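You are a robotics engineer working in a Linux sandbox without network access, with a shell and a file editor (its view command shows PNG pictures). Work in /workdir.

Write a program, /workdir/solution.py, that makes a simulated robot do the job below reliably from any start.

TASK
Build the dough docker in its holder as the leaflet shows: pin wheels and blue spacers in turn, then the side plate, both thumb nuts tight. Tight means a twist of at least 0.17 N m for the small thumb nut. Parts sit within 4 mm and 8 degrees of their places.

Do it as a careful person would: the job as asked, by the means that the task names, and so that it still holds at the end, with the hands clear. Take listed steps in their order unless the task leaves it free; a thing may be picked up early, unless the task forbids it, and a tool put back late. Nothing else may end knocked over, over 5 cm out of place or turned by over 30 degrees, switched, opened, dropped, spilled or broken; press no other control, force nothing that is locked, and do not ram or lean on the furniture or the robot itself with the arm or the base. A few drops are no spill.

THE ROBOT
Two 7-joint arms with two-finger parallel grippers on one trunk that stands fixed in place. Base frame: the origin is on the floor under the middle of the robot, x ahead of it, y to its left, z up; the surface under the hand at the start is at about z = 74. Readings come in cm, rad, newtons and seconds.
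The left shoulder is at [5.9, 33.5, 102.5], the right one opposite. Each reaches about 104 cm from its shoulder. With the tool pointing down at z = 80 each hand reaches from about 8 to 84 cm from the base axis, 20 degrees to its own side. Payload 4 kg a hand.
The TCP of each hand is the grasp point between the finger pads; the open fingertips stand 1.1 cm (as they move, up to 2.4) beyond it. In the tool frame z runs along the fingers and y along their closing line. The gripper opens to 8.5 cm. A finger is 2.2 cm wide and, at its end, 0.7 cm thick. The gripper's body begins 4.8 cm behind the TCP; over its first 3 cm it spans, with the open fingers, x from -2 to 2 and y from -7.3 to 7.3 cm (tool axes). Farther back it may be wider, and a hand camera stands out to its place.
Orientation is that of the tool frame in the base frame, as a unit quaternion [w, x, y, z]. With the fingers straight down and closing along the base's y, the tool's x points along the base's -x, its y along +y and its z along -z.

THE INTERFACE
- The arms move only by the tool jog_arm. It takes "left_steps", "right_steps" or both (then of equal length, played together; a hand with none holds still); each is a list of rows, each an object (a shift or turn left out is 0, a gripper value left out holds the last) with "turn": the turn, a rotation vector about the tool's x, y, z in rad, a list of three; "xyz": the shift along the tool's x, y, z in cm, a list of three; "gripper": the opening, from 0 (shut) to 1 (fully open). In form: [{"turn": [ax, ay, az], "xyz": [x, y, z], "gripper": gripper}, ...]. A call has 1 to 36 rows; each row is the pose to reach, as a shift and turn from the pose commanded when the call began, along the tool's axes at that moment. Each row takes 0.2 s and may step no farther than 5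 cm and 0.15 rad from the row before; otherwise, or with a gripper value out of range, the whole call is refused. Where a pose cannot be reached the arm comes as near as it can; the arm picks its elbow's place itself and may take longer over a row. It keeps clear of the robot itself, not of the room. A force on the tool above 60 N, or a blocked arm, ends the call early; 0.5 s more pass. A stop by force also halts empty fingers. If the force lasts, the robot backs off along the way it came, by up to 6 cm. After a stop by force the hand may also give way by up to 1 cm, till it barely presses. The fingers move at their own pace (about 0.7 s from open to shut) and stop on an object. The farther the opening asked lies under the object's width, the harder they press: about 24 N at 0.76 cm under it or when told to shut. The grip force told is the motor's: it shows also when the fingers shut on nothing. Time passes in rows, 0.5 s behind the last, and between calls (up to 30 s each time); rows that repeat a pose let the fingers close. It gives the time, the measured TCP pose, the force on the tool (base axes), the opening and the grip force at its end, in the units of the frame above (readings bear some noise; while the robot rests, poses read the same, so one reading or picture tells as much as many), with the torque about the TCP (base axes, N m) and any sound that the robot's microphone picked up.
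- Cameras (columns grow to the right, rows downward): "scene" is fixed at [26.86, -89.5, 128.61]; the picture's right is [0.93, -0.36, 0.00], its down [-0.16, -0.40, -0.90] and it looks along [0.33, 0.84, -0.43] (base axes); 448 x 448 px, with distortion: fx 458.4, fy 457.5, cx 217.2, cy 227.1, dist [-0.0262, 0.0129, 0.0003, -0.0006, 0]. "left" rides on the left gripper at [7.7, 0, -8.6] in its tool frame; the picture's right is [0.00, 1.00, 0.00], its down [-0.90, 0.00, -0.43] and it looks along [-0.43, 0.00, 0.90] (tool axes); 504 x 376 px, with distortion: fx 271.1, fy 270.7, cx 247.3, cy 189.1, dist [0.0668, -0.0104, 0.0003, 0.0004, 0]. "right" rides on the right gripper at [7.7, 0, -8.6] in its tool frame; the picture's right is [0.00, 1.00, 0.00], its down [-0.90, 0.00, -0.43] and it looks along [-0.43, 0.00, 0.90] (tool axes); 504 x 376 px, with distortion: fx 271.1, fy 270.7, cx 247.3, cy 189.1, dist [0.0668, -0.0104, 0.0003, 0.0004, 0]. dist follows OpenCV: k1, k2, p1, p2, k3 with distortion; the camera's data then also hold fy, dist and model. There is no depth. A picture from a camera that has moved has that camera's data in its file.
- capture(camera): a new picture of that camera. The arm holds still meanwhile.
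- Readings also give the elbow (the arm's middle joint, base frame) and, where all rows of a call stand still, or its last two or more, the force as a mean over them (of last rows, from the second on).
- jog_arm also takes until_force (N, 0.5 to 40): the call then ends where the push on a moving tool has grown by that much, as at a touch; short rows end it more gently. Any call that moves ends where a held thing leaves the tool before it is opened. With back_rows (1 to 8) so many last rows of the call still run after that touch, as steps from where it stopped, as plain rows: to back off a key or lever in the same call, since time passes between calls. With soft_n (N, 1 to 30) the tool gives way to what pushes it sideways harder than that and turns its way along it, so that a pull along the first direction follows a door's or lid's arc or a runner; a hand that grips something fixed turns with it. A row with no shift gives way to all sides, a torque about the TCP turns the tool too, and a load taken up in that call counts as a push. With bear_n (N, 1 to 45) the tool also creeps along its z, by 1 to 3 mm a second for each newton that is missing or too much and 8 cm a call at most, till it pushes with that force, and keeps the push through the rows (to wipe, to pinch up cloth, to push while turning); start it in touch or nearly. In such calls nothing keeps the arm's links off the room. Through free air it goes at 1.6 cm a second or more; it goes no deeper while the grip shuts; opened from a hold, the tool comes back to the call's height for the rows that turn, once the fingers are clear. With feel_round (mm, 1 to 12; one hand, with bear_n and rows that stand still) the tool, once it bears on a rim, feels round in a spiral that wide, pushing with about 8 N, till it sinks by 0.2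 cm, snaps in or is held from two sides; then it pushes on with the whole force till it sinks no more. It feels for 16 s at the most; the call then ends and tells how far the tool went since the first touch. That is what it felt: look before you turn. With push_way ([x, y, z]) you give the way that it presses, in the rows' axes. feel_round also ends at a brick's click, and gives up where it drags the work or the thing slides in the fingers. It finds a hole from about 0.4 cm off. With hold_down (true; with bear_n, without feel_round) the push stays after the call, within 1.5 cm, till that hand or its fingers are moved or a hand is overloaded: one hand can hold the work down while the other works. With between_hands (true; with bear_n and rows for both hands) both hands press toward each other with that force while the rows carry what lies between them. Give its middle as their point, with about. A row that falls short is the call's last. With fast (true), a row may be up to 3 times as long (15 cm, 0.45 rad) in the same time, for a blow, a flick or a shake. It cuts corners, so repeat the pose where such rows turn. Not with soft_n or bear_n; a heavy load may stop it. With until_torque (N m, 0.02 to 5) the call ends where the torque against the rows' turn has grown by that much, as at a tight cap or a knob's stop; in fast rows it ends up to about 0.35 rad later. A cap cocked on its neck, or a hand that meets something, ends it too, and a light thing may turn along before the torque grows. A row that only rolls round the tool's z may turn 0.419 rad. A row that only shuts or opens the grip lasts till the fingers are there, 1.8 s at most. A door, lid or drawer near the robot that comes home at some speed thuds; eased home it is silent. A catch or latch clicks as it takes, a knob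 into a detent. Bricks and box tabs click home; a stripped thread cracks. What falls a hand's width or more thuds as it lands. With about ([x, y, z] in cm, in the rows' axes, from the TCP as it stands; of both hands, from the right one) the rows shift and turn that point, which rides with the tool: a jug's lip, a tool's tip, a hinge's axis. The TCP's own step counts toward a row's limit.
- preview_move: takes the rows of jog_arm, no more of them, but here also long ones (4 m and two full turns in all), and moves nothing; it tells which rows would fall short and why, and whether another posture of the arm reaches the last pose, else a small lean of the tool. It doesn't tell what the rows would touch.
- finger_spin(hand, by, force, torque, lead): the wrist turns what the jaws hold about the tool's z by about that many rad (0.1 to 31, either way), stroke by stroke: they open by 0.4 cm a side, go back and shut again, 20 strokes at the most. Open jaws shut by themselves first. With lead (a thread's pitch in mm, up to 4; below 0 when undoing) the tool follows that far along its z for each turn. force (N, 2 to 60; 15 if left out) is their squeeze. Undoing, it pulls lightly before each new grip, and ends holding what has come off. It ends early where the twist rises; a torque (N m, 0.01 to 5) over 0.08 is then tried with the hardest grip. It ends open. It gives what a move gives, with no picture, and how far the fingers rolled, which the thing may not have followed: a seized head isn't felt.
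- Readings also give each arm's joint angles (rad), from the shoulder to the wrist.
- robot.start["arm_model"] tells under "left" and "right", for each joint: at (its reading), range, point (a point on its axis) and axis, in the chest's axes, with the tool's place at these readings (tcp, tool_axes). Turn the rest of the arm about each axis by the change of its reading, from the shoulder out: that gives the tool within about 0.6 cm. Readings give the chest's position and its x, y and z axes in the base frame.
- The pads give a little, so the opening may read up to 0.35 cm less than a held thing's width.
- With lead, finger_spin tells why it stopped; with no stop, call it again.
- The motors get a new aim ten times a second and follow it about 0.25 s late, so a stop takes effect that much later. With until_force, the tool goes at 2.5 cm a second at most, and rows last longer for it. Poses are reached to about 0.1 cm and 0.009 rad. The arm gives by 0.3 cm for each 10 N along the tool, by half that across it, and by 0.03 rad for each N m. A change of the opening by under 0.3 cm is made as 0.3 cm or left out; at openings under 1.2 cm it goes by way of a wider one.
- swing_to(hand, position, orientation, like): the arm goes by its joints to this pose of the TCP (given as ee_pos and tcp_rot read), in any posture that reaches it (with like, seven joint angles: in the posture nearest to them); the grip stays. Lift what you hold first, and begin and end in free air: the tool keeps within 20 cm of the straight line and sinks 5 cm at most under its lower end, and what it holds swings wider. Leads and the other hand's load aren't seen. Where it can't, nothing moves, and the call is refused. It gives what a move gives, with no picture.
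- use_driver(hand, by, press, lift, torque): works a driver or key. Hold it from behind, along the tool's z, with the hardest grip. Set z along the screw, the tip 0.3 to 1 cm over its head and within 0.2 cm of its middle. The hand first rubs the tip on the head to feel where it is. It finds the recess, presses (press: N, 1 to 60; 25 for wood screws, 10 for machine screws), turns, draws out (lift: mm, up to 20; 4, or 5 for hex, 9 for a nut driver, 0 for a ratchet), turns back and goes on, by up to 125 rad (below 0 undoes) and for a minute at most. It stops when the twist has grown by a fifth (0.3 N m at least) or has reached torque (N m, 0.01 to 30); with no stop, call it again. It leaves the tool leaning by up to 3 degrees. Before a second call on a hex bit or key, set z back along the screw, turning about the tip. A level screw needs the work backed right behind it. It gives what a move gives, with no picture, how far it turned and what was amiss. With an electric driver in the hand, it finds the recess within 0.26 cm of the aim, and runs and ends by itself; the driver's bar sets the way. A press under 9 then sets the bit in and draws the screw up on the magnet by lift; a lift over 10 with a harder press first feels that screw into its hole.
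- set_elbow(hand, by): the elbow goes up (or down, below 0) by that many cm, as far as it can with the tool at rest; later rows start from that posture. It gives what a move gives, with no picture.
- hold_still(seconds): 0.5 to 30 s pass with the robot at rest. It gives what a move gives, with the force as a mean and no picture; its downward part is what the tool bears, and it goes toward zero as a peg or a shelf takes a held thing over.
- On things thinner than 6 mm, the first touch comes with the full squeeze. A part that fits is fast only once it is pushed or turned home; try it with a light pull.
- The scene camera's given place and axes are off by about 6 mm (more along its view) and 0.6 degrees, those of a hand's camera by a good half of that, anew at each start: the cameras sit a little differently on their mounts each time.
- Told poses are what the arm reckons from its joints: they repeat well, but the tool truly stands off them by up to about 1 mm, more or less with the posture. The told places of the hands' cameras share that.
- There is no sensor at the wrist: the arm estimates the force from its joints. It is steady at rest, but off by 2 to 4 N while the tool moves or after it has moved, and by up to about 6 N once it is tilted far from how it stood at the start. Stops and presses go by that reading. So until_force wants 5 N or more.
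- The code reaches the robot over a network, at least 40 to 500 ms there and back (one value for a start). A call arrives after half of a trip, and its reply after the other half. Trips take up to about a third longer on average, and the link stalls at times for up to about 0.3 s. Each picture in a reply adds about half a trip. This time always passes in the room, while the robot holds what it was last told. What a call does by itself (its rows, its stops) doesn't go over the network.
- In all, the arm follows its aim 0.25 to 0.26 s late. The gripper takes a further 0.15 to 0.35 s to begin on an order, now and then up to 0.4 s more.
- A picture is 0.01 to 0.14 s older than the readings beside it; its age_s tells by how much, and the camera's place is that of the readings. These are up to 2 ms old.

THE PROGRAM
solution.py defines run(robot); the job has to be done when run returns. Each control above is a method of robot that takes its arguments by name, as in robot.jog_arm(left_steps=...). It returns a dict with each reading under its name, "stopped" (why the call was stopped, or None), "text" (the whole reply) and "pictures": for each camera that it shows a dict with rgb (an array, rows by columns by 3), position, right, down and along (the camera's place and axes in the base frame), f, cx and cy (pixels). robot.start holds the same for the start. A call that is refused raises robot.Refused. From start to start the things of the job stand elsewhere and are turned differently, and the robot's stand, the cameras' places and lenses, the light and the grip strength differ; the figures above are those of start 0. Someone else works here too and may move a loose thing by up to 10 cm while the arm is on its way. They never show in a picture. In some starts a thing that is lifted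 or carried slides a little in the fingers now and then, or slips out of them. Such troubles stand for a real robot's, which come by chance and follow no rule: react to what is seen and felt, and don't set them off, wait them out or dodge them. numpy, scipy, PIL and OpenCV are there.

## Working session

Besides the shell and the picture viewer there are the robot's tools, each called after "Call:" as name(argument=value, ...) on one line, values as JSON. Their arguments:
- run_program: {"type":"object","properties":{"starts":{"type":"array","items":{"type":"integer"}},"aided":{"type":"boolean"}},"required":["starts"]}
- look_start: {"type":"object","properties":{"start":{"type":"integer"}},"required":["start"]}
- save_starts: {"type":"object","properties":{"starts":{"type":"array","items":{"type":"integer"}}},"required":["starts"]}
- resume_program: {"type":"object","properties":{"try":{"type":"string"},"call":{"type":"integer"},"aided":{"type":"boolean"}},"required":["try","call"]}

Start 0 reads:
time: 0.0
left_ee_pos: [49.68, 22.13, 104.58]
left_tcp_rot: [0.0, -0.002, 1.0, 0.0]
left_contact_force: [0.0, 0.0, 0.0]
left_moment: [0.0, 0.0, 0.0]
left_width: 8.52
left_finger_force: 0.0
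left_joint angles: [-0.265, 0.457, -0.799, 1.414, 0.326, 1.408, 2.604]
left_elbow: [23.29, 38.49, 140.42]
right_ee_pos: [42.78, -16.83, 114.34]
right_tcp_rot: [0.0, 0.0, 1.0, 0.0]
right_contact_force: [0.0, 0.0, 0.0]
right_moment: [0.0, 0.0, 0.0]
right_width: 8.52
right_finger_force: 0.1
right_joint angles: [-0.019, 0.258, -0.595, 1.292, 0.145, 1.634, 2.59]
right_elbow: [16.41, -33.79, 143.2]
chest position: [0.01, 0.01, 102.48]
chest axes: [[1.0, 0.0004, 0.0], [-0.0004, 1.0, 0.0], [0.0, 0.0, 1.0]]
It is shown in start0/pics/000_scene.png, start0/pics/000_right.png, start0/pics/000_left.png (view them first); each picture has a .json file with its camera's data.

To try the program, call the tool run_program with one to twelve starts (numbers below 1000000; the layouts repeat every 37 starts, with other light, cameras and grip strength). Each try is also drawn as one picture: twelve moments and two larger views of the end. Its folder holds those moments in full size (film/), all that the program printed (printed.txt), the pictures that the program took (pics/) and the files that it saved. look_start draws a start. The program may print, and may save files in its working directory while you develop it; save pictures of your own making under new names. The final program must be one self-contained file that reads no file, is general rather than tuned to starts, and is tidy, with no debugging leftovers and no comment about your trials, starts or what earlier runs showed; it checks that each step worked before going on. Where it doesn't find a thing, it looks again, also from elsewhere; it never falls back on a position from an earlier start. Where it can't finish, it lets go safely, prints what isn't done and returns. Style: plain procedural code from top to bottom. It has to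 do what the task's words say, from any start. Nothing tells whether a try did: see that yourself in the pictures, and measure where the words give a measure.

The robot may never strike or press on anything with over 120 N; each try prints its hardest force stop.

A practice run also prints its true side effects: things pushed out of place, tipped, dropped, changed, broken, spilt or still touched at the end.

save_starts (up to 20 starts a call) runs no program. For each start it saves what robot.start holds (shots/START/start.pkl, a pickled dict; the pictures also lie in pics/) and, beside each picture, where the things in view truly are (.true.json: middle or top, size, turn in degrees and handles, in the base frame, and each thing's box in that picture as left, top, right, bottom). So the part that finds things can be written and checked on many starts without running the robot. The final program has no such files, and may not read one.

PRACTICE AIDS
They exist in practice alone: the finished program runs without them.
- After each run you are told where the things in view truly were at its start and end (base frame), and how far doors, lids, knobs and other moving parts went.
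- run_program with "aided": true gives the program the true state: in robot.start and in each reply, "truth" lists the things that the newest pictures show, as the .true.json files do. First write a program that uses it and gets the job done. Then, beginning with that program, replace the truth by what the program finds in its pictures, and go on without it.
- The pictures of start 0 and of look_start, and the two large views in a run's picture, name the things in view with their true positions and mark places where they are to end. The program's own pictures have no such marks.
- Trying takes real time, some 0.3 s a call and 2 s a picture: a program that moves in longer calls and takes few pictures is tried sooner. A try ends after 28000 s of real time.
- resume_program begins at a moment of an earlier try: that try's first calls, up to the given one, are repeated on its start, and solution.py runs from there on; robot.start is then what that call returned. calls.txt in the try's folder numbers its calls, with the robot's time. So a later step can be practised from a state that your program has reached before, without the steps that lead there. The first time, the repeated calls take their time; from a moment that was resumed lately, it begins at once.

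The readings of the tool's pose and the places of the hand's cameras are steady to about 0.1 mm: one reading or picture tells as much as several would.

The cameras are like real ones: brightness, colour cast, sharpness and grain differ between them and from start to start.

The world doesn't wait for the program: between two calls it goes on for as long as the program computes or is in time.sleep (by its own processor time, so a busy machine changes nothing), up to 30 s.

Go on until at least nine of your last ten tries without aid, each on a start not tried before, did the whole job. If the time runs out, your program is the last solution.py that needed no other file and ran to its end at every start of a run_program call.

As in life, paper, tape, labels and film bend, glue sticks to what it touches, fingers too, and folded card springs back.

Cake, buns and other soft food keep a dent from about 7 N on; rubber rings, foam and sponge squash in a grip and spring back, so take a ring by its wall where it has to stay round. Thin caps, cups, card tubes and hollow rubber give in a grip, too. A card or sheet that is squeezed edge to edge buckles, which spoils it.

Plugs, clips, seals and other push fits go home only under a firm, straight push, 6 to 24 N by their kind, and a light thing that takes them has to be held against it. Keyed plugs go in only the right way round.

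```bash
cd /workdir; ls -laR . | head -50; cat start0/pics/*.json; nproc; free -g; python3 -c "import cv2, scipy, numpy; print(cv2.__version__, scipy.__version__, numpy.__version__)"
```

```text
.:
total 16
drwxr-xr-x  4 agent agent 4096 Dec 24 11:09 .
drwxr-xr-x 22 root  root  4096 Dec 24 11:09 ..
drwxr-xr-x  2 agent agent 4096 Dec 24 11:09 pics
drwxr-xr-x  3 agent agent 4096 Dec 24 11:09 start0

./pics:
total 8
drwxr-xr-x 2 agent agent 4096 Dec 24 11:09 .
drwxr-xr-x 4 agent agent 4096 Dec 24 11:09 ..

./start0:
total 12
drwxr-xr-x 3 agent agent 4096 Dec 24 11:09 .
drwxr-xr-x 4 agent agent 4096 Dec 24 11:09 ..
drwxr-xr-x 2 agent agent 4096 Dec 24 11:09 pics

./start0/pics:
total 856
drwxr-xr-x 2 agent agent   4096 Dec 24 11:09 .
drwxr-xr-x 3 agent agent   4096 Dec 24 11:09 ..
-rw-r--r-- 1 agent agent    271 Jan  1  1970 000_left.json
-rw-r--r-- 1 agent agent 263140 Jan  1  1970 000_left.png
-rw-r--r-- 1 agent agent    274 Jan  1  1970 000_right.json
-rw-r--r-- 1 agent agent 276266 Jan  1  1970 000_right.png
-rw-r--r-- 1 agent agent    274 Jan  1  1970 000_scene.json
-rw-r--r-- 1 agent agent 310472 Jan  1  1970 000_scene.png
{"position": [42.02, 21.99, 113.2], "right": [-0.0036, 1.0, -0.0002], "down": [0.9026, 0.0033, 0.4305], "along": [0.4305, 0.0015, -0.9026], "f": 271.1, "cx": 247.3, "cy": 189.1, "fy": 270.7, "dist": [0.0668, -0.0104, 0.0003, 0.0004, 0], "model": "radial", "age_s": 0.086}{"position": [35.13, -16.85, 123.02], "right": [-0.0012, 1.0, -0.0007], "down": [0.9024, 0.0014, 0.4309], "along": [0.4309, -0.0001, -0.9024], "f": 271.1, "cx": 247.3, "cy": 189.1, "fy": 270.7, "dist": [0.0668, -0.0104, 0.0003, 0.0004, 0], "model": "radial", "age_s": 0.092}{"position": [26.86, -89.5, 128.61], "right": [0.9315, -0.3636, 0.0], "down": [-0.1569, -0.4019, -0.9021], "along":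 [0.328, 0.8404, -0.4315], "f": 458.4, "cx": 217.2, "cy": 227.1, "fy": 457.5, "dist": [-0.0262, 0.0129, 0.0003, -0.0006, 0], "model": "radial", "age_s": 0.112}2
               total        used        free      shared  buff/cache   available
Mem:               3           0           3           0           0           3
Swap:              0           0           0
4.12.0 1.16.1 2.3.5
```

View /workdir/start0/pics/000_scene.png

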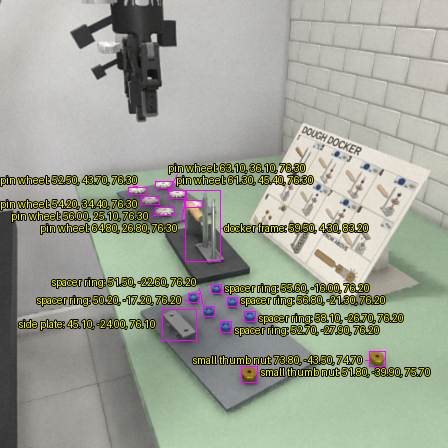

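View /workdir/start0/pics/000_right.png

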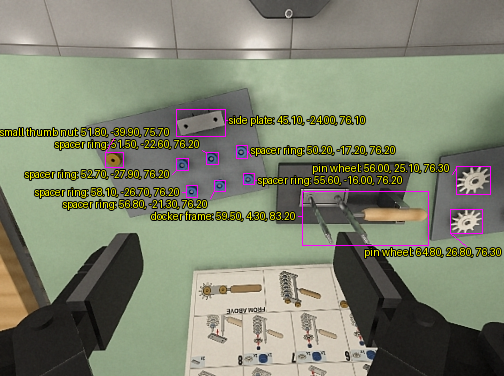

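View /workdir/start0/pics/000_left.png

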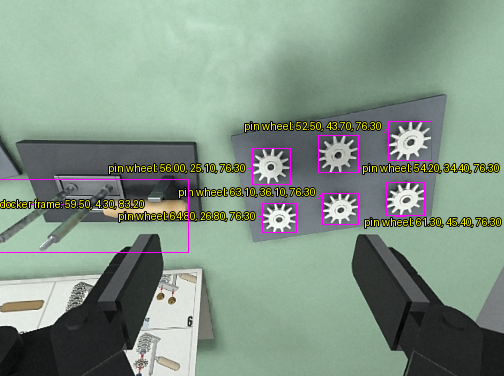

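Call:
save_starts(starts=[0,1,2,3,4,5,6,7,8,9,10,11,12,13,14,15,16,17,18,19])

```text
shots/0: start.pkl, pics/000_scene.true.json, pics/000_right.true.json, pics/000_left.true.json
shots/1: start.pkl, pics/000_scene.true.json, pics/000_right.true.json, pics/000_left.true.json
shots/2: start.pkl, pics/000_scene.true.json, pics/000_right.true.json, pics/000_left.true.json
shots/3: start.pkl, pics/000_scene.true.json, pics/000_right.true.json, pics/000_left.true.json
shots/4: start.pkl, pics/000_scene.true.json, pics/000_right.true.json, pics/000_left.true.json
shots/5: start.pkl, pics/000_scene.true.json, pics/000_right.true.json, pics/000_left.true.json
shots/6: start.pkl, pics/000_scene.true.json, pics/000_right.true.json, pics/000_left.true.json
shots/7: start.pkl, pics/000_scene.true.json, pics/000_right.true.json, pics/000_left.true.json
shots/8: start.pkl, pics/000_scene.true.json, pics/000_right.true.json, pics/000_left.true.json
shots/9: start.pkl, pics/000_scene.true.json, pics/000_right.true.json, pics/000_left.true.json
shots/10: start.pkl, pics/000_scene.true.json, pics/000_right.true.json, pics/000_left.true.json
shots/11: start.pkl, pics/000_scene.true.json, pics/000_right.true.json, pics/000_left.true.json
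shots/12: start.pkl, pics/000_scene.true.json, pics/000_right.true.json, pics/000_left.true.json
shots/13: start.pkl, pics/000_scene.true.json, pics/000_right.true.json, pics/000_left.true.json
shots/14: start.pkl, pics/000_scene.true.json, pics/000_right.true.json, pics/000_left.true.json
shots/15: start.pkl, pics/000_scene.true.json, pics/000_right.true.json, pics/000_left.true.json
shots/16: start.pkl, pics/000_scene.true.json, pics/000_right.true.json, pics/000_left.true.json
shots/17: start.pkl, pics/000_scene.true.json, pics/000_right.true.json, pics/000_left.true.json
shots/18: start.pkl, pics/000_scene.true.json, pics/000_right.true.json, pics/000_left.true.json
shots/19: start.pkl, pics/000_scene.true.json, pics/000_right.true.json, pics/000_left.true.json
```

Call:
save_starts(starts=[20,21,22,23,24,25,26,27,28,29,30,31,32,33,34,35,36])

```text
shots/20: start.pkl, pics/000_scene.true.json, pics/000_right.true.json, pics/000_left.true.json
shots/21: start.pkl, pics/000_scene.true.json, pics/000_right.true.json, pics/000_left.true.json
shots/22: start.pkl, pics/000_scene.true.json, pics/000_right.true.json, pics/000_left.true.json
shots/23: start.pkl, pics/000_scene.true.json, pics/000_right.true.json, pics/000_left.true.json
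shots/24: start.pkl, pics/000_scene.true.json, pics/000_right.true.json, pics/000_left.true.json
shots/25: start.pkl, pics/000_scene.true.json, pics/000_right.true.json, pics/000_left.true.json
shots/26: start.pkl, pics/000_scene.true.json, pics/000_right.true.json, pics/000_left.true.json
shots/27: start.pkl, pics/000_scene.true.json, pics/000_right.true.json, pics/000_left.true.json
shots/28: start.pkl, pics/000_scene.true.json, pics/000_right.true.json, pics/000_left.true.json
shots/29: start.pkl, pics/000_scene.true.json, pics/000_right.true.json, pics/000_left.true.json
shots/30: start.pkl, pics/000_scene.true.json, pics/000_right.true.json, pics/000_left.true.json
shots/31: start.pkl, pics/000_scene.true.json, pics/000_right.true.json, pics/000_left.true.json
shots/32: start.pkl, pics/000_scene.true.json, pics/000_right.true.json, pics/000_left.true.json
shots/33: start.pkl, pics/000_scene.true.json, pics/000_right.true.json, pics/000_left.true.json
shots/34: start.pkl, pics/000_scene.true.json, pics/000_right.true.json, pics/000_left.true.json
shots/35: start.pkl, pics/000_scene.true.json, pics/000_right.true.json, pics/000_left.true.json
shots/36: start.pkl, pics/000_scene.true.json, pics/000_right.true.json, pics/000_left.true.json
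```

```bash
cd /workdir; ls shots/0 shots/0/pics; cat shots/0/pics/000_scene.true.json; echo; python3 -c "
import pickle
s=pickle.load(open('shots/0/start.pkl','rb'))
for k,v in s.items():
    if k=='pictures':
        for c,p in v.items(): print(c,{a:(b if a!='rgb' else b.shape) for a,b in p.items()})
    else: print(k,repr(v))
"
```

```text
shots/0:
pics
start.pkl

shots/0/pics:
000_left.json
000_left.png
000_left.true.json
000_right.json
000_right.png
000_right.true.json
000_scene.json
000_scene.png
000_scene.true.json
{"time_s": 0.0, "things": [{"name": "pin wheel", "centre": [52.5, 43.7, 76.3], "size": [5.4, 5.4, 1.1], "yaw": -79.0, "tilt": 0, "foot_top_z": [75.8, 76.9], "box": [128, 187, 146, 194]}, {"name": "spacer ring", "centre": [55.6, -16.0, 76.2], "size": [2.0, 2.0, 0.9], "yaw": -77.0, "tilt": 0, "foot_top_z": [75.8, 76.7], "box": [211, 284, 221, 293]}, {"name": "pin wheel", "centre": [54.2, 34.4, 76.3], "size": [5.4, 5.4, 1.1], "yaw": -72.0, "tilt": 0, "foot_top_z": [75.8, 76.9], "box": [141, 196, 159, 204]}, {"name": "spacer ring", "centre": [56.8, -21.3, 76.2], "size": [2.0, 2.0, 0.9], "yaw": -77.0, "tilt": 0, "foot_top_z": [75.8, 76.7], "box": [227, 297, 237, 306]}, {"name": "pin wheel", "centre": [56.0, 25.1, 76.3], "size": [5.4, 5.4, 1.1], "yaw": -65.0, "tilt": 0, "foot_top_z": [75.8, 76.9], "box": [155, 207, 174, 215]}, {"name": "spacer ring", "centre": [58.1, -26.7, 76.2], "size": [2.0, 2.0, 0.9], "yaw": -77.0, "tilt": 0, "foot_top_z": [75.8, 76.7], "box": [244, 311, 255, 321]}, {"name": "pin wheel", "centre": [61.3, 45.4, 76.3], "size": [5.4, 5.4, 1.1], "yaw": -58.0, "tilt": 0, "foot_top_z": [75.8, 76.9], "box": [155, 181, 172, 188]}, {"name": "spacer ring", "centre": [50.2, -17.2, 76.2], "size": [2.0, 2.0, 0.9], "yaw": -77.0, "tilt": 0, "foot_top_z":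 [75.8, 76.7], "box": [188, 293, 199, 302]}, {"name": "pin wheel", "centre": [63.1, 36.1, 76.3], "size": [5.4, 5.4, 1.1], "yaw": -51.0, "tilt": 0, "foot_top_z": [75.8, 76.9], "box": [168, 190, 186, 198]}, {"name": "spacer ring", "centre": [51.5, -22.6, 76.2], "size": [2.0, 2.0, 0.9], "yaw": -77.0, "tilt": 0, "foot_top_z": [75.8, 76.7], "box": [203, 306, 214, 316]}, {"name": "pin wheel", "centre": [64.8, 26.8, 76.3], "size": [5.4, 5.4, 1.1], "yaw": -44.0, "tilt": 0, "foot_top_z": [75.8, 76.9], "box": [184, 200, 202, 207]}, {"name": "spacer ring", "centre": [52.7, -27.9, 76.2], "size": [2.0, 2.0, 0.9], "yaw": -77.0, "tilt": 0, "foot_top_z": [75.8, 76.7], "box": [220, 321, 231, 332]}, {"name": "side plate", "centre": [45.1, -24.0, 76.1], "size": [7.8, 2.6, 0.6], "yaw": -77.0, "tilt": 0, "foot_top_z": [75.8, 76.4], "box": [162, 309, 196, 340]}, {"name": "small thumb nut", "centre": [51.8, -39.9, 75.7], "size": [2.5, 2.5, 1.5], "yaw": 9.0, "tilt": 0, "foot_top_z": [75.0, 76.5], "box": [241, 366, 257, 382]}, {"name": "small thumb nut", "centre": [73.8, -43.5, 74.7], "size": [2.5, 2.5, 1.5], "yaw": -22.0, "tilt": 0, "foot_top_z": [74.0, 75.5], "box": [369, 351, 385, 366]}, {"name": "docker frame", "centre": [59.5, 4.3, 83.2], "size": [19.1, 2.6, 14.9], "yaw": -90.0, "tilt": 0, "foot_top_z": [75.8, 90.7], "box": [185, 190, 220, 261]}]}
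stopped None
text 'time: 0.0\nleft_ee_pos: [49.68, 22.13, 104.58]\nleft_tcp_rot: [0.0, -0.002, 1.0, 0.0]\nleft_contact_force: [0.0, 0.0, 0.0]\nleft_moment: [0.0, 0.0, 0.0]\nleft_width: 8.52\nleft_finger_force: 0.0\nleft_joint angles: [-0.265, 0.457, -0.799, 1.414, 0.326, 1.408, 2.604]\nleft_elbow: [23.29, 38.49, 140.42]\nright_ee_pos: [42.78, -16.83, 114.34]\nright_tcp_rot: [0.0, 0.0, 1.0, 0.0]\nright_contact_force: [0.0, 0.0, 0.0]\nright_moment: [0.0, 0.0, 0.0]\nright_width: 8.52\nright_finger_force: 0.1\nright_joint angles: [-0.019, 0.258, -0.595, 1.292, 0.145, 1.634, 2.59]\nright_elbow: [16.41, -33.79, 143.2]\nchest position: [0.01, 0.01, 102.48]\nchest axes: [[1.0, 0.0004, 0.0], [-0.0004, 1.0, 0.0], [0.0, 0.0, 1.0]]'
time 0.0
left_ee_pos [49.68, 22.13, 104.58]
left_tcp_rot [0.0, -0.002, 1.0, 0.0]
left_contact_force [0.0, 0.0, 0.0]
left_moment [0.0, 0.0, 0.0]
left_width 8.52
left_finger_force 0.0
left_joint angles [-0.265, 0.457, -0.799, 1.414, 0.326, 1.408, 2.604]
left_elbow [23.29, 38.49, 140.42]
right_ee_pos [42.78, -16.83, 114.34]
right_tcp_rot [0.0, 0.0, 1.0, 0.0]
right_contact_force [0.0, 0.0, 0.0]
right_moment [0.0, 0.0, 0.0]
right_width 8.52
right_finger_force 0.1
right_joint angles [-0.019, 0.258, -0.595, 1.292, 0.145, 1.634, 2.59]
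right_elbow [16.41, -33.79, 143.2]
chest position [0.01, 0.01, 102.48]
chest axes [[1.0, 0.0004, 0.0], [-0.0004, 1.0, 0.0], [0.0, 0.0, 1.0]]
scene {'position': array([ 26.86, -89.5 , 128.61]), 'right': array([ 0.9315, -0.3636,  0.    ]), 'down': array([-0.1569, -0.4019, -0.9021]), 'along': array([ 0.328 ,  0.8404, -0.4315]), 'f': 458.4, 'cx': 217.2, 'cy': 227.1, 'fy': 457.5, 'dist': array([-0.0262,  0.0129,  0.0003, -0.0006,  0.    ]), 'model': 'radial', 'age_s': 0.112, 'rgb': (448, 448, 3)}
right {'position': array([ 35.13, -16.85, 123.02]), 'right': array([-1.2e-03,  1.0e+00, -7.0e-04]), 'down': array([0.9024, 0.0014, 0.4309]), 'along': array([ 4.309e-01, -1.000e-04, -9.024e-01]), 'f': 271.1, 'cx': 247.3, 'cy': 189.1, 'fy': 270.7, 'dist': array([ 0.0668, -0.0104,  0.0003,  0.0004,  0.    ]), 'model': 'radial', 'age_s': 0.092, 'rgb': (376, 504, 3)}
left {'position': array([ 42.02,  21.99, 113.2 ]), 'right': array([-3.6e-03,  1.0e+00, -2.0e-04]), 'down': array([0.9026, 0.0033, 0.4305]), 'along': array([ 0.4305,  0.0015, -0.9026]), 'f': 271.1, 'cx': 247.3, 'cy': 189.1, 'fy': 270.7, 'dist': array([ 0.0668, -0.0104,  0.0003,  0.0004,  0.    ]), 'model': 'radial', 'age_s': 0.086, 'rgb': (376, 504, 3)}
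arm_model {'left': {'at': [-0.26599, 0.45675, -0.79988, 1.41319, 0.32638, 1.40813, 2.60421], 'range': [[-3.05433, 3.05433], [-2.19911, 2.19911], [-3.05433, 3.05433], [0.03491, 2.53073], [-3.05433, 3.05433], [-2.04204, 2.04204], [-3.05433, 3.05433]], 'point': [[6.0, 33.0, -12.84], [5.86, 33.52, 0.0], [14.64, 36.57, 18.88], [23.32, 38.48, 37.96], [40.73, 27.46, 34.77], [49.71, 22.11, 33.05], [49.69, 22.11, 16.3]], 'axis': [[0.0, 0.0, -1.0], [-0.2629, 0.9648, 0.0], [0.4256, 0.116, 0.8975], [0.4379, 0.8415, -0.3164], [0.8489, -0.503, -0.1627], [0.5098, 0.8603, 0.0], [-0.0007, 0.0004, -1.0]], 'slides': [False, False, False, False, False, False, False], 'tcp': [49.68, 22.11, 2.1], 'tool_axes': [[-1.0, -0.0026, 0.0007], [-0.0026, 1.0, 0.0004], [-0.0007, 0.0004, -1.0]]}, 'right': {'at': [-0.01885, 0.25901, -0.59481, 1.29172, 0.14416, 1.63345, 2.59042], 'range': [[-3.05433, 3.05433], [-2.19911, 2.19911], [-3.05433, 3.05433], [0.03491, 2.53073], [-3.05433, 3.05433], [-2.04204, 2.04204], [-3.05433, 3.05433]], 'point': [[6.0, -33.0, -12.84], [5.99, -33.54, 0.0], [11.36, -34.28, 20.34], [16.42, -33.84, 40.76], [33.8, -22.41, 42.16], [42.8, -16.86, 42.82], [42.78, -16.85, 26.07]], 'axis': [[0.0, 0.0, 1.0], [0.0188, 0.9998, 0.0], [-0.2561, 0.0048, -0.9667], [-0.526, 0.8383, 0.1435], [-0.8502, -0.5228, -0.0624], [-0.5238, 0.8518, 0.0001], [0.0003, 0.0001, 1.0]], 'slides': [False, False, False, False, False, False, False], 'tcp': [42.78, -16.85, 11.87], 'tool_axes': [[-1.0, -0.0002, 0.0003], [-0.0002, 1.0, -0.0001], [-0.0003, -0.0001, -1.0]]}}
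```

```bash
cd /workdir; mkdir -p tmp; cat > tmp/mont.py <<'EOF'
import sys, cv2, numpy as np
def mont(files, out, cols=4, scale=1.0, labels=None):
    ims=[cv2.imread(f) if isinstance(f,str) else f for f in files]
    h=max(i.shape[0] for i in ims); w=max(i.shape[1] for i in ims)
    rows=(len(ims)+cols-1)//cols
    M=np.zeros((rows*h,cols*w,3),np.uint8)
    for k,i in enumerate(ims):
        i=i.copy()
        if labels: cv2.putText(i,str(labels[k]),(4,18),cv2.FONT_HERSHEY_SIMPLEX,0.6,(0,0,255),2)
        M[(k//cols)*h:(k//cols)*h+i.shape[0],(k%cols)*w:(k%cols)*w+i.shape[1]]=i
    if scale!=1: M=cv2.resize(M,None,fx=scale,fy=scale,interpolation=cv2.INTER_CUBIC if scale>1 else cv2.INTER_AREA)
    cv2.imwrite(out,M)
EOF
python3 -c "
import sys; sys.path.insert(0,'tmp')
from mont import *
mont([f'shots/{i}/pics/000_scene.png' for i in range(12)],'tmp/m0.png',4,1,list(range(12)))
i=cv2.imread('shots/0/pics/000_scene.png')
cv2.imwrite('tmp/a.png',cv2.resize(i[110:400,110:440],None,fx=4,fy=4,interpolation=cv2.INTER_CUBIC))
"
python3 - <<'EOF'
import json,pickle
for s in range(37):
    T={}
    for c in ['scene','left','right']:
        for t in json.load(open(f'/workdir/shots/{s}/pics/000_{c}.true.json'))['things']:
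            T[(t['name'],tuple(t['centre']))]=t
    st=pickle.load(open(f'/workdir/shots/{s}/start.pkl','rb'))
    from collections import Counter
    print(s,dict(Counter(k[0] for k in T)), st['left_ee_pos'],st['right_ee_pos'],st['pictures']['scene']['position'])
    for k,t in T.items():
        if k[0] not in('pin wheel','spacer ring'): print('    ',t['name'],t['centre'],t['size'],t['yaw'],t['tilt'],t['foot_top_z'])
EOF
```

```text
0 {'pin wheel': 6, 'spacer ring': 6, 'side plate': 1, 'small thumb nut': 2, 'docker frame': 1} [49.68, 22.13, 104.58] [42.78, -16.83, 114.34] [ 26.86 -89.5  128.61]
     side plate [45.1, -24.0, 76.1] [7.8, 2.6, 0.6] -77.0 0 [75.8, 76.4]
     small thumb nut [51.8, -39.9, 75.7] [2.5, 2.5, 1.5] 9.0 0 [75.0, 76.5]
     small thumb nut [73.8, -43.5, 74.7] [2.5, 2.5, 1.5] -22.0 0 [74.0, 75.5]
     docker frame [59.5, 4.3, 83.2] [19.1, 2.6, 14.9] -90.0 0 [75.8, 90.7]
1 {'pin wheel': 6, 'spacer ring': 6, 'side plate': 1, 'small thumb nut': 2, 'parts board': 1} [44.79, 10.36, 109.11] [44.64, -31.09, 110.64] [-11.16 -87.77 117.27]
     side plate [60.5, -42.5, 76.1] [7.8, 2.6, 0.6] -90.0 0 [75.8, 76.4]
     small thumb nut [81.2, -38.3, 74.7] [2.5, 2.5, 1.5] 135.0 0 [74.0, 75.5]
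     small thumb nut [60.0, -67.5, 74.7] [2.5, 2.5, 1.5] 165.0 0 [74.0, 75.5]
     parts board [58.5, 11.5, 75.2] [29.0, 19.0, 2.5] -95.0 0 [74.0, 76.5]
2 {'pin wheel': 6, 'spacer ring': 6, 'side plate': 1, 'small thumb nut': 2, 'parts board': 1} [41.43, 19.94, 114.34] [48.23, -25.06, 108.01] [ 34.54 -95.12 120.92]
     side plate [55.2, -26.0, 76.1] [7.8, 2.6, 0.6] -91.0 0 [75.8, 76.4]
     small thumb nut [63.0, -52.2, 74.7] [2.5, 2.5, 1.5] -156.0 0 [74.0, 75.5]
     small thumb nut [81.9, -42.0, 74.7] [2.5, 2.5, 1.5] -44.0 0 [74.0, 75.5]
     parts board [61.1, -31.6, 75.2] [29.0, 19.0, 2.5] -91.0 0 [74.0, 76.5]
3 {'pin wheel': 6, 'spacer ring': 6, 'side plate': 1, 'small thumb nut': 2, 'docker frame': 1} [44.2, 12.82, 109.5] [41.6, -19.65, 107.26] [ -22.52 -100.64  130.41]
     side plate [43.1, -32.2, 76.1] [7.8, 2.6, 0.6] -96.0 0 [75.8, 76.4]
     small thumb nut [49.1, -43.4, 75.7] [2.5, 2.5, 1.5] 1.0 0 [75.0, 76.5]
     small thumb nut [67.5, -27.3, 74.7] [2.5, 2.5, 1.5] 73.0 0 [74.0, 75.5]
     docker frame [54.5, -5.7, 83.2] [19.1, 2.6, 14.9] -90.0 0 [75.8, 90.7]
4 {'pin wheel': 6, 'spacer ring': 6, 'side plate': 1, 'small thumb nut': 2, 'docker frame': 1} [31.51, 56.73, 105.58] [43.31, -15.44, 109.65] [ 41.76 -96.64 128.51]
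     side plate [62.5, -26.4, 76.1] [7.8, 2.6, 0.6] -92.0 0 [75.8, 76.4]
     small thumb nut [81.6, -48.7, 74.7] [2.5, 2.5, 1.5] -69.0 0 [74.0, 75.5]
     small thumb nut [92.5, -42.8, 74.7] [2.5, 2.5, 1.5] 59.0 0 [74.0, 75.5]
     docker frame [74.5, -0.7, 83.2] [19.1, 2.6, 14.9] -90.0 0 [75.8, 90.7]
5 {'pin wheel': 6, 'spacer ring': 6, 'side plate': 1, 'small thumb nut': 2, 'docker frame': 1} [43.68, 14.36, 113.12] [38.92, -24.55, 115.23] [-75.94 -99.61 121.8 ]
     side plate [49.5, -37.3, 76.1] [7.8, 2.6, 0.6] -91.0 0 [75.8, 76.4]
     small thumb nut [75.4, -41.2, 74.7] [2.5, 2.5, 1.5] -98.0 0 [74.0, 75.5]
     small thumb nut [40.3, -35.8, 74.7] [2.5, 2.5, 1.5] -124.0 0 [74.0, 75.5]
     docker frame [59.5, -5.7, 83.2] [19.1, 2.6, 14.9] -90.0 0 [75.8, 90.7]
6 {'pin wheel': 6, 'spacer ring': 6, 'side plate': 1, 'small thumb nut': 2, 'parts board': 1} [46.76, 27.69, 108.49] [41.79, -19.3, 111.67] [ 22.55 -84.94 123.75]
     side plate [55.0, -25.4, 76.1] [7.8, 2.6, 0.6] -72.0 0 [75.8, 76.4]
     small thumb nut [44.4, -15.7, 74.7] [2.5, 2.5, 1.5] 180.0 0 [74.0, 75.5]
     small thumb nut [72.8, -39.3, 75.7] [2.5, 2.5, 1.5] 141.0 0 [75.0, 76.5]
     parts board [53.5, 31.7, 75.2] [29.0, 19.0, 2.5] -92.0 0 [74.0, 76.5]
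7 {'pin wheel': 6, 'spacer ring': 6, 'side plate': 1, 'small thumb nut': 2, 'docker frame': 1} [45.74, 59.05, 102.6] [46.78, -27.74, 108.5] [  3.51 -74.1  121.79]
     side plate [58.3, -36.7, 76.1] [7.8, 2.6, 0.6] -93.0 0 [75.8, 76.4]
     small thumb nut [45.5, -45.4, 74.7] [2.5, 2.5, 1.5] -19.0 0 [74.0, 75.5]
     small thumb nut [45.4, -10.5, 74.7] [2.5, 2.5, 1.5] -103.0 0 [74.0, 75.5]
     docker frame [64.5, -10.7, 83.2] [19.1, 2.6, 14.9] -90.0 0 [75.8, 90.7]
8 {'pin wheel': 6, 'spacer ring': 6, 'side plate': 1, 'small thumb nut': 2, 'docker frame': 1} [45.27, 8.25, 107.0] [43.45, -32.64, 112.82] [ 26.03 -90.08 116.6 ]
     side plate [49.4, -42.4, 76.1] [7.8, 2.6, 0.6] -76.0 0 [75.8, 76.4]
     small thumb nut [77.1, -22.4, 74.7] [2.5, 2.5, 1.5] -134.0 0 [74.0, 75.5]
     small thumb nut [51.8, -13.5, 74.7] [2.5, 2.5, 1.5] 46.0 0 [74.0, 75.5]
     docker frame [64.5, -10.7, 83.2] [19.1, 2.6, 14.9] -90.0 0 [75.8, 90.7]
9 {'pin wheel': 6, 'spacer ring': 6, 'side plate': 1, 'small thumb nut': 2, 'parts board': 1} [44.8, 10.2, 106.16] [43.3, -32.93, 107.37] [  2.2  -80.36 122.47]
     side plate [54.8, -42.2, 76.1] [7.8, 2.6, 0.6] -92.0 0 [75.8, 76.4]
     small thumb nut [45.8, -45.7, 74.7] [2.5, 2.5, 1.5] 123.0 0 [74.0, 75.5]
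     small thumb nut [51.6, -28.3, 74.7] [2.5, 2.5, 1.5] -106.0 0 [74.0, 75.5]
     parts board [57.9, 20.0, 75.2] [29.0, 19.0, 2.5] -70.0 0 [74.0, 76.5]
10 {'pin wheel': 6, 'spacer ring': 6, 'side plate': 1, 'small thumb nut': 2, 'docker frame': 1} [54.28, 3.35, 108.12] [38.2, -25.65, 115.19] [ -2.89 -79.12 117.18]
     side plate [63.8, -44.9, 76.1] [7.8, 2.6, 0.6] -108.0 0 [75.8, 76.4]
     small thumb nut [64.8, -63.1, 75.7] [2.5, 2.5, 1.5] -32.0 0 [75.0, 76.5]
     small thumb nut [72.7, -62.1, 75.7] [2.5, 2.5, 1.5] -19.0 0 [75.0, 76.5]
     docker frame [74.5, -15.7, 83.2] [19.1, 2.6, 14.9] -90.0 0 [75.8, 90.7]
11 {'pin wheel': 6, 'spacer ring': 6, 'side plate': 1, 'small thumb nut': 2, 'docker frame': 1} [45.88, 3.72, 115.57] [45.73, -29.26, 110.01] [  5.65 -96.28 120.3 ]
     side plate [48.7, -40.0, 76.1] [7.8, 2.6, 0.6] -81.0 0 [75.8, 76.4]
     small thumb nut [53.2, -60.9, 75.2] [2.5, 2.5, 1.5] -18.0 90 [73.5, 76.8]
     small thumb nut [63.5, -53.8, 75.7] [2.5, 2.5, 1.5] 155.0 0 [75.0, 76.5]
     docker frame [54.5, -10.7, 83.2] [19.1, 2.6, 14.9] -90.0 0 [75.8, 90.7]
12 {'pin wheel': 6, 'spacer ring': 6, 'side plate': 1, 'small thumb nut': 2, 'docker frame': 1} [44.08, 13.11, 108.59] [42.89, -16.53, 114.1] [ 22.81 -87.84 131.21]
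     side plate [56.6, -30.5, 76.1] [7.8, 2.6, 0.6] -85.0 0 [75.8, 76.4]
     small thumb nut [65.8, -46.6, 75.7] [2.5, 2.5, 1.5] -148.0 0 [75.0, 76.5]
     small thumb nut [54.9, -37.4, 75.7] [2.5, 2.5, 1.5] -170.0 0 [75.0, 76.5]
     docker frame [59.5, -0.7, 83.2] [19.1, 2.6, 14.9] -90.0 0 [75.8, 90.7]
13 {'pin wheel': 6, 'spacer ring': 6, 'side plate': 1, 'small thumb nut': 2, 'docker frame': 1} [42.32, 18.13, 107.56] [47.72, -25.95, 105.46] [ 12.46 -76.69 128.2 ]
     side plate [63.7, -34.6, 76.1] [7.8, 2.6, 0.6] -83.0 0 [75.8, 76.4]
     small thumb nut [80.2, -46.8, 75.7] [2.5, 2.5, 1.5] -115.0 0 [75.0, 76.5]
     small thumb nut [53.0, -36.2, 74.7] [2.5, 2.5, 1.5] 37.0 0 [74.0, 75.5]
     docker frame [69.5, -5.7, 83.2] [19.1, 2.6, 14.9] -90.0 0 [75.8, 90.7]
14 {'pin wheel': 6, 'spacer ring': 6, 'side plate': 1, 'small thumb nut': 2, 'docker frame': 1} [43.77, 13.94, 107.94] [40.0, -22.74, 111.81] [ 21.92 -96.36 128.62]
     side plate [59.4, -41.3, 76.1] [7.8, 2.6, 0.6] -91.0 0 [75.8, 76.4]
     small thumb nut [59.0, -61.0, 75.7] [2.5, 2.5, 1.5] -25.0 0 [75.0, 76.5]
     small thumb nut [51.3, -16.1, 74.7] [2.5, 2.5, 1.5] -110.0 0 [74.0, 75.5]
     docker frame [64.5, -10.7, 83.2] [19.1, 2.6, 14.9] -90.0 0 [75.8, 90.7]
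15 {'pin wheel': 6, 'spacer ring': 6, 'side plate': 1, 'small thumb nut': 2, 'docker frame': 1} [53.86, 6.93, 109.43] [45.63, -29.55, 108.52] [  2.42 -88.18 112.53]
     side plate [60.5, -42.5, 76.1] [7.8, 2.6, 0.6] -90.0 0 [75.8, 76.4]
     small thumb nut [87.0, -32.9, 74.7] [2.5, 2.5, 1.5] -163.0 0 [74.0, 75.5]
     small thumb nut [50.4, -62.2, 74.7] [2.5, 2.5, 1.5] 141.0 0 [74.0, 75.5]
     docker frame [69.5, -15.7, 83.2] [19.1, 2.6, 14.9] -90.0 0 [75.8, 90.7]
16 {'pin wheel': 6, 'spacer ring': 6, 'side plate': 1, 'small thumb nut': 2, 'parts board': 1} [43.05, 15.94, 106.34] [42.11, -18.48, 110.96] [ 15.52 -81.2  118.14]
     side plate [64.9, -35.8, 76.1] [7.8, 2.6, 0.6] -96.0 0 [75.8, 76.4]
     small thumb nut [58.5, -48.6, 75.2] [2.5, 2.5, 1.5] -101.0 90 [73.5, 76.8]
     small thumb nut [54.0, -42.0, 74.7] [2.5, 2.5, 1.5] -92.0 0 [74.0, 75.5]
     parts board [71.5, 24.0, 75.2] [29.0, 19.0, 2.5] -100.0 0 [74.0, 76.5]
17 {'pin wheel': 6, 'spacer ring': 6, 'side plate': 1, 'small thumb nut': 2, 'docker frame': 1} [43.83, 13.87, 105.95] [47.45, -26.39, 107.35] [ 16.44 -77.39 124.25]
     side plate [60.1, -29.5, 76.1] [7.8, 2.6, 0.6] -93.0 0 [75.8, 76.4]
     small thumb nut [50.7, -41.5, 74.7] [2.5, 2.5, 1.5] 168.0 0 [74.0, 75.5]
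     small thumb nut [72.1, -19.8, 75.2] [2.5, 2.5, 1.5] 166.0 90 [73.5, 76.8]
     docker frame [64.5, -0.7, 83.2] [19.1, 2.6, 14.9] -90.0 0 [75.8, 90.7]
18 {'pin wheel': 6, 'spacer ring': 6, 'side plate': 1, 'small thumb nut': 2, 'docker frame': 1} [45.15, 8.78, 110.34] [39.57, -23.46, 111.38] [-10.27 -77.03 117.38]
     side plate [49.5, -44.3, 76.1] [7.8, 2.6, 0.6] -72.0 0 [75.8, 76.4]
     small thumb nut [70.8, -57.0, 75.1] [2.5, 2.5, 1.5] 122.0 58 [73.3, 76.9]
     small thumb nut [59.9, -53.4, 75.7] [2.5, 2.5, 1.5] 54.0 0 [75.0, 76.5]
     docker frame [64.5, -10.7, 83.2] [19.1, 2.6, 14.9] -90.0 0 [75.8, 90.7]
19 {'pin wheel': 6, 'spacer ring': 6, 'side plate': 1, 'small thumb nut': 2, 'parts board': 1} [45.94, -0.1, 114.09] [43.58, -40.33, 108.62] [-12.14 -86.63 127.22]
     side plate [39.4, -47.8, 76.1] [7.8, 2.6, 0.6] -74.0 0 [75.8, 76.4]
     small thumb nut [49.4, -64.1, 75.7] [2.5, 2.5, 1.5] 137.0 0 [75.0, 76.5]
     small thumb nut [64.3, -32.3, 74.7] [2.5, 2.5, 1.5] -18.0 0 [74.0, 75.5]
     parts board [46.7, -51.5, 75.2] [29.0, 19.0, 2.5] -74.0 0 [74.0, 76.5]
20 {'pin wheel': 6, 'spacer ring': 6, 'side plate': 1, 'small thumb nut': 2} [45.41, 59.23, 105.12] [36.79, -27.56, 113.75] [ 38.87 -91.14 114.49]
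     side plate [62.3, -40.5, 76.1] [7.8, 2.6, 0.6] -89.0 0 [75.8, 76.4]
     small thumb nut [50.2, -23.4, 74.7] [2.5, 2.5, 1.5] -106.0 0 [74.0, 75.5]
     small thumb nut [59.7, -30.7, 75.1] [2.5, 2.5, 1.5] -167.0 60 [73.3, 76.9]
21 {'pin wheel': 6, 'spacer ring': 6, 'side plate': 1, 'small thumb nut': 2, 'docker frame': 1} [45.34, 7.8, 108.01] [40.54, -36.17, 108.47] [  5.95 -98.5  128.19]
     side plate [42.8, -44.9, 76.1] [7.8, 2.6, 0.6] -104.0 0 [75.8, 76.4]
     small thumb nut [45.3, -65.2, 75.7] [2.5, 2.5, 1.5] 73.0 0 [75.0, 76.5]
     small thumb nut [66.8, -58.1, 74.7] [2.5, 2.5, 1.5] -55.0 0 [74.0, 75.5]
     docker frame [54.5, -15.7, 83.2] [19.1, 2.6, 14.9] -90.0 0 [75.8, 90.7]
22 {'pin wheel': 6, 'spacer ring': 6, 'side plate': 1, 'small thumb nut': 2, 'parts board': 1} [54.27, 3.04, 110.25] [47.51, -43.02, 105.48] [  21.33 -143.11  137.33]
     side plate [60.5, -42.5, 76.1] [7.8, 2.6, 0.6] -90.0 0 [75.8, 76.4]
     small thumb nut [79.8, -66.8, 74.7] [2.5, 2.5, 1.5] 36.0 0 [74.0, 75.5]
     small thumb nut [56.2, -57.2, 75.1] [2.5, 2.5, 1.5] 46.0 61 [73.3, 76.9]
     parts board [66.5, -48.0, 75.2] [29.0, 19.0, 2.5] -90.0 0 [74.0, 76.5]
23 {'pin wheel': 6, 'spacer ring': 6, 'side plate': 1, 'small thumb nut': 2, 'docker frame': 1} [54.17, 3.97, 106.14] [44.98, -30.46, 106.69] [ 30.53 -94.25 111.19]
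     side plate [66.9, -46.5, 76.1] [7.8, 2.6, 0.6] -72.0 0 [75.8, 76.4]
     small thumb nut [52.1, -21.3, 74.7] [2.5, 2.5, 1.5] -127.0 0 [74.0, 75.5]
     small thumb nut [55.7, -46.7, 74.7] [2.5, 2.5, 1.5] 117.0 0 [74.0, 75.5]
     docker frame [69.5, -15.7, 83.2] [19.1, 2.6, 14.9] -90.0 0 [75.8, 90.7]
24 {'pin wheel': 6, 'spacer ring': 6, 'side plate': 1, 'small thumb nut': 2, 'parts board': 1} [43.71, 14.24, 108.97] [44.59, -31.06, 104.83] [  -1.16 -111.78  134.72]
     side plate [49.0, -35.5, 76.1] [7.8, 2.6, 0.6] -87.0 0 [75.8, 76.4]
     small thumb nut [71.6, -42.2, 74.7] [2.5, 2.5, 1.5] 144.0 0 [74.0, 75.5]
     small thumb nut [71.9, -34.1, 74.7] [2.5, 2.5, 1.5] 56.0 0 [74.0, 75.5]
     parts board [55.3, -40.6, 75.2] [29.0, 19.0, 2.5] -87.0 0 [74.0, 76.5]
25 {'pin wheel': 6, 'spacer ring': 6, 'side plate': 1, 'small thumb nut': 2, 'docker frame': 1} [45.35, 7.55, 105.4] [45.91, -29.12, 109.32] [ -12.13 -115.08  122.96]
     side plate [50.7, -41.3, 76.1] [7.8, 2.6, 0.6] -96.0 0 [75.8, 76.4]
     small thumb nut [49.9, -24.8, 74.7] [2.5, 2.5, 1.5] 0.0 0 [74.0, 75.5]
     small thumb nut [80.9, -44.0, 74.7] [2.5, 2.5, 1.5] -113.0 0 [74.0, 75.5]
     docker frame [59.5, -10.7, 83.2] [19.1, 2.6, 14.9] -90.0 0 [75.8, 90.7]
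26 {'pin wheel': 6, 'spacer ring': 6, 'side plate': 1, 'small thumb nut': 2, 'docker frame': 1} [50.14, 20.98, 106.03] [44.8, -10.28, 111.71] [ 47.8  -91.85 110.42]
     side plate [53.1, -22.2, 76.1] [7.8, 2.6, 0.6] -89.0 0 [75.8, 76.4]
     small thumb nut [61.9, -41.0, 75.7] [2.5, 2.5, 1.5] 79.0 0 [75.0, 76.5]
     small thumb nut [52.1, -14.4, 75.7] [2.5, 2.5, 1.5] 99.0 0 [75.0, 76.5]
     docker frame [59.5, 4.3, 83.2] [19.1, 2.6, 14.9] -90.0 0 [75.8, 90.7]
27 {'pin wheel': 6, 'spacer ring': 6, 'side plate': 1, 'small thumb nut': 2, 'parts board': 1} [41.64, 19.59, 108.31] [48.65, -24.1, 106.83] [ 43.83 -81.07 125.08]
     side plate [54.8, -28.9, 76.1] [7.8, 2.6, 0.6] -94.0 0 [75.8, 76.4]
     small thumb nut [55.3, -9.1, 74.7] [2.5, 2.5, 1.5] 15.0 0 [74.0, 75.5]
     small thumb nut [79.6, -17.7, 74.7] [2.5, 2.5, 1.5] -23.0 0 [74.0, 75.5]
     parts board [60.4, -34.8, 75.2] [29.0, 19.0, 2.5] -94.0 0 [74.0, 76.5]
28 {'pin wheel': 6, 'spacer ring': 6, 'side plate': 1, 'small thumb nut': 2, 'docker frame': 1} [39.73, 23.1, 111.76] [42.74, -16.96, 112.1] [   8.19 -107.67  120.71]
     side plate [44.5, -24.2, 76.1] [7.8, 2.6, 0.6] -88.0 0 [75.8, 76.4]
     small thumb nut [37.6, -25.0, 74.7] [2.5, 2.5, 1.5] -98.0 0 [74.0, 75.5]
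     small thumb nut [66.0, -26.7, 74.7] [2.5, 2.5, 1.5] 149.0 0 [74.0, 75.5]
     docker frame [54.5, 4.3, 83.2] [19.1, 2.6, 14.9] -90.0 0 [75.8, 90.7]
29 {'pin wheel': 6, 'spacer ring': 6, 'side plate': 1, 'small thumb nut': 2, 'docker frame': 1} [36.46, 9.07, 114.23] [41.83, -19.12, 108.91] [ -6.11 -99.56 145.57]
     side plate [49.0, -31.0, 76.1] [7.8, 2.6, 0.6] -93.0 0 [75.8, 76.4]
     small thumb nut [76.3, -38.5, 74.7] [2.5, 2.5, 1.5] -1.0 0 [74.0, 75.5]
     small thumb nut [49.9, -8.9, 74.7] [2.5, 2.5, 1.5] 67.0 0 [74.0, 75.5]
     docker frame [59.5, -0.7, 83.2] [19.1, 2.6, 14.9] -90.0 0 [75.8, 90.7]
30 {'pin wheel': 6, 'spacer ring': 6, 'side plate': 1, 'small thumb nut': 2, 'parts board': 1} [40.13, 22.52, 114.78] [41.94, -18.81, 111.2] [ 33.49 -71.84 131.42]
     side plate [47.7, -22.7, 76.1] [7.8, 2.6, 0.6] -97.0 0 [75.8, 76.4]
     small thumb nut [69.0, -27.9, 74.7] [2.5, 2.5, 1.5] 58.0 0 [74.0, 75.5]
     small thumb nut [68.6, -17.7, 74.7] [2.5, 2.5, 1.5] 3.0 0 [74.0, 75.5]
     parts board [52.9, -28.9, 75.2] [29.0, 19.0, 2.5] -97.0 0 [74.0, 76.5]
31 {'pin wheel': 6, 'spacer ring': 6, 'side plate': 1, 'small thumb nut': 2, 'parts board': 1} [44.98, 9.8, 106.29] [49.75, -35.12, 105.78] [ 39.31 -90.92 109.38]
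     side plate [52.9, -35.5, 76.1] [7.8, 2.6, 0.6] -92.0 0 [75.8, 76.4]
     small thumb nut [81.2, -35.0, 74.7] [2.5, 2.5, 1.5] 124.0 0 [74.0, 75.5]
     small thumb nut [54.7, -8.2, 74.7] [2.5, 2.5, 1.5] 34.0 0 [74.0, 75.5]
     parts board [58.6, -41.2, 75.2] [29.0, 19.0, 2.5] -92.0 0 [74.0, 76.5]
32 {'pin wheel': 6, 'spacer ring': 6, 'side plate': 1, 'small thumb nut': 2, 'docker frame': 1} [40.11, 22.45, 111.16] [43.84, -13.79, 109.1] [  6.16 -61.43 124.16]
     side plate [64.1, -24.2, 76.1] [7.8, 2.6, 0.6] -112.0 0 [75.8, 76.4]
     small thumb nut [45.0, -29.3, 74.7] [2.5, 2.5, 1.5] -157.0 0 [74.0, 75.5]
     small thumb nut [49.8, 6.8, 74.7] [2.5, 2.5, 1.5] -98.0 0 [74.0, 75.5]
     docker frame [64.5, 4.3, 83.2] [19.1, 2.6, 14.9] -90.0 0 [75.8, 90.7]
33 {'pin wheel': 6, 'spacer ring': 6, 'side plate': 1, 'small thumb nut': 2, 'docker frame': 1} [42.88, 16.58, 105.97] [42.64, -17.21, 114.71] [ 63.79 -85.42 109.94]
     side plate [63.0, -30.8, 76.1] [7.8, 2.6, 0.6] -87.0 0 [75.8, 76.4]
     small thumb nut [50.9, -31.7, 74.7] [2.5, 2.5, 1.5] -31.0 0 [74.0, 75.5]
     small thumb nut [53.8, -12.6, 74.7] [2.5, 2.5, 1.5] 122.0 0 [74.0, 75.5]
     docker frame [69.5, -0.7, 83.2] [19.1, 2.6, 14.9] -90.0 0 [75.8, 90.7]
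34 {'pin wheel': 6, 'spacer ring': 6, 'side plate': 1, 'small thumb nut': 2, 'docker frame': 1} [45.52, 6.58, 112.32] [39.18, -24.04, 113.43] [  30.74 -100.82  112.36]
     side plate [54.7, -41.9, 76.1] [7.8, 2.6, 0.6] -73.0 0 [75.8, 76.4]
     small thumb nut [81.9, -25.6, 74.7] [2.5, 2.5, 1.5] 176.0 0 [74.0, 75.5]
     small thumb nut [56.2, -55.3, 75.7] [2.5, 2.5, 1.5] -63.0 0 [75.0, 76.5]
     docker frame [69.5, -10.7, 83.2] [19.1, 2.6, 14.9] -90.0 0 [75.8, 90.7]
35 {'pin wheel': 6, 'spacer ring': 6, 'side plate': 1, 'small thumb nut': 2, 'docker frame': 1} [42.51, 17.52, 106.52] [42.7, -17.0, 106.42] [ 20.62 -87.55 111.27]
     side plate [53.8, -27.9, 76.1] [7.8, 2.6, 0.6] -83.0 0 [75.8, 76.4]
     small thumb nut [79.1, -26.5, 74.7] [2.5, 2.5, 1.5] 29.0 0 [74.0, 75.5]
     small thumb nut [54.4, -47.9, 75.7] [2.5, 2.5, 1.5] 30.0 0 [75.0, 76.5]
     docker frame [64.5, -0.7, 83.2] [19.1, 2.6, 14.9] -90.0 0 [75.8, 90.7]
36 {'pin wheel': 6, 'spacer ring': 6, 'side plate': 1, 'small thumb nut': 2, 'parts board': 1} [42.58, 17.3, 108.24] [46.83, -27.6, 105.09] [ 15.37 -97.06 118.41]
     side plate [56.3, -31.2, 76.1] [7.8, 2.6, 0.6] -91.0 0 [75.8, 76.4]
     small thumb nut [67.8, -59.0, 74.7] [2.5, 2.5, 1.5] -39.0 0 [74.0, 75.5]
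     small thumb nut [72.3, -45.5, 75.2] [2.5, 2.5, 1.5] -98.0 71 [73.4, 76.9]
     parts board [62.2, -36.8, 75.2] [29.0, 19.0, 2.5] -91.0 0 [74.0, 76.5]
```

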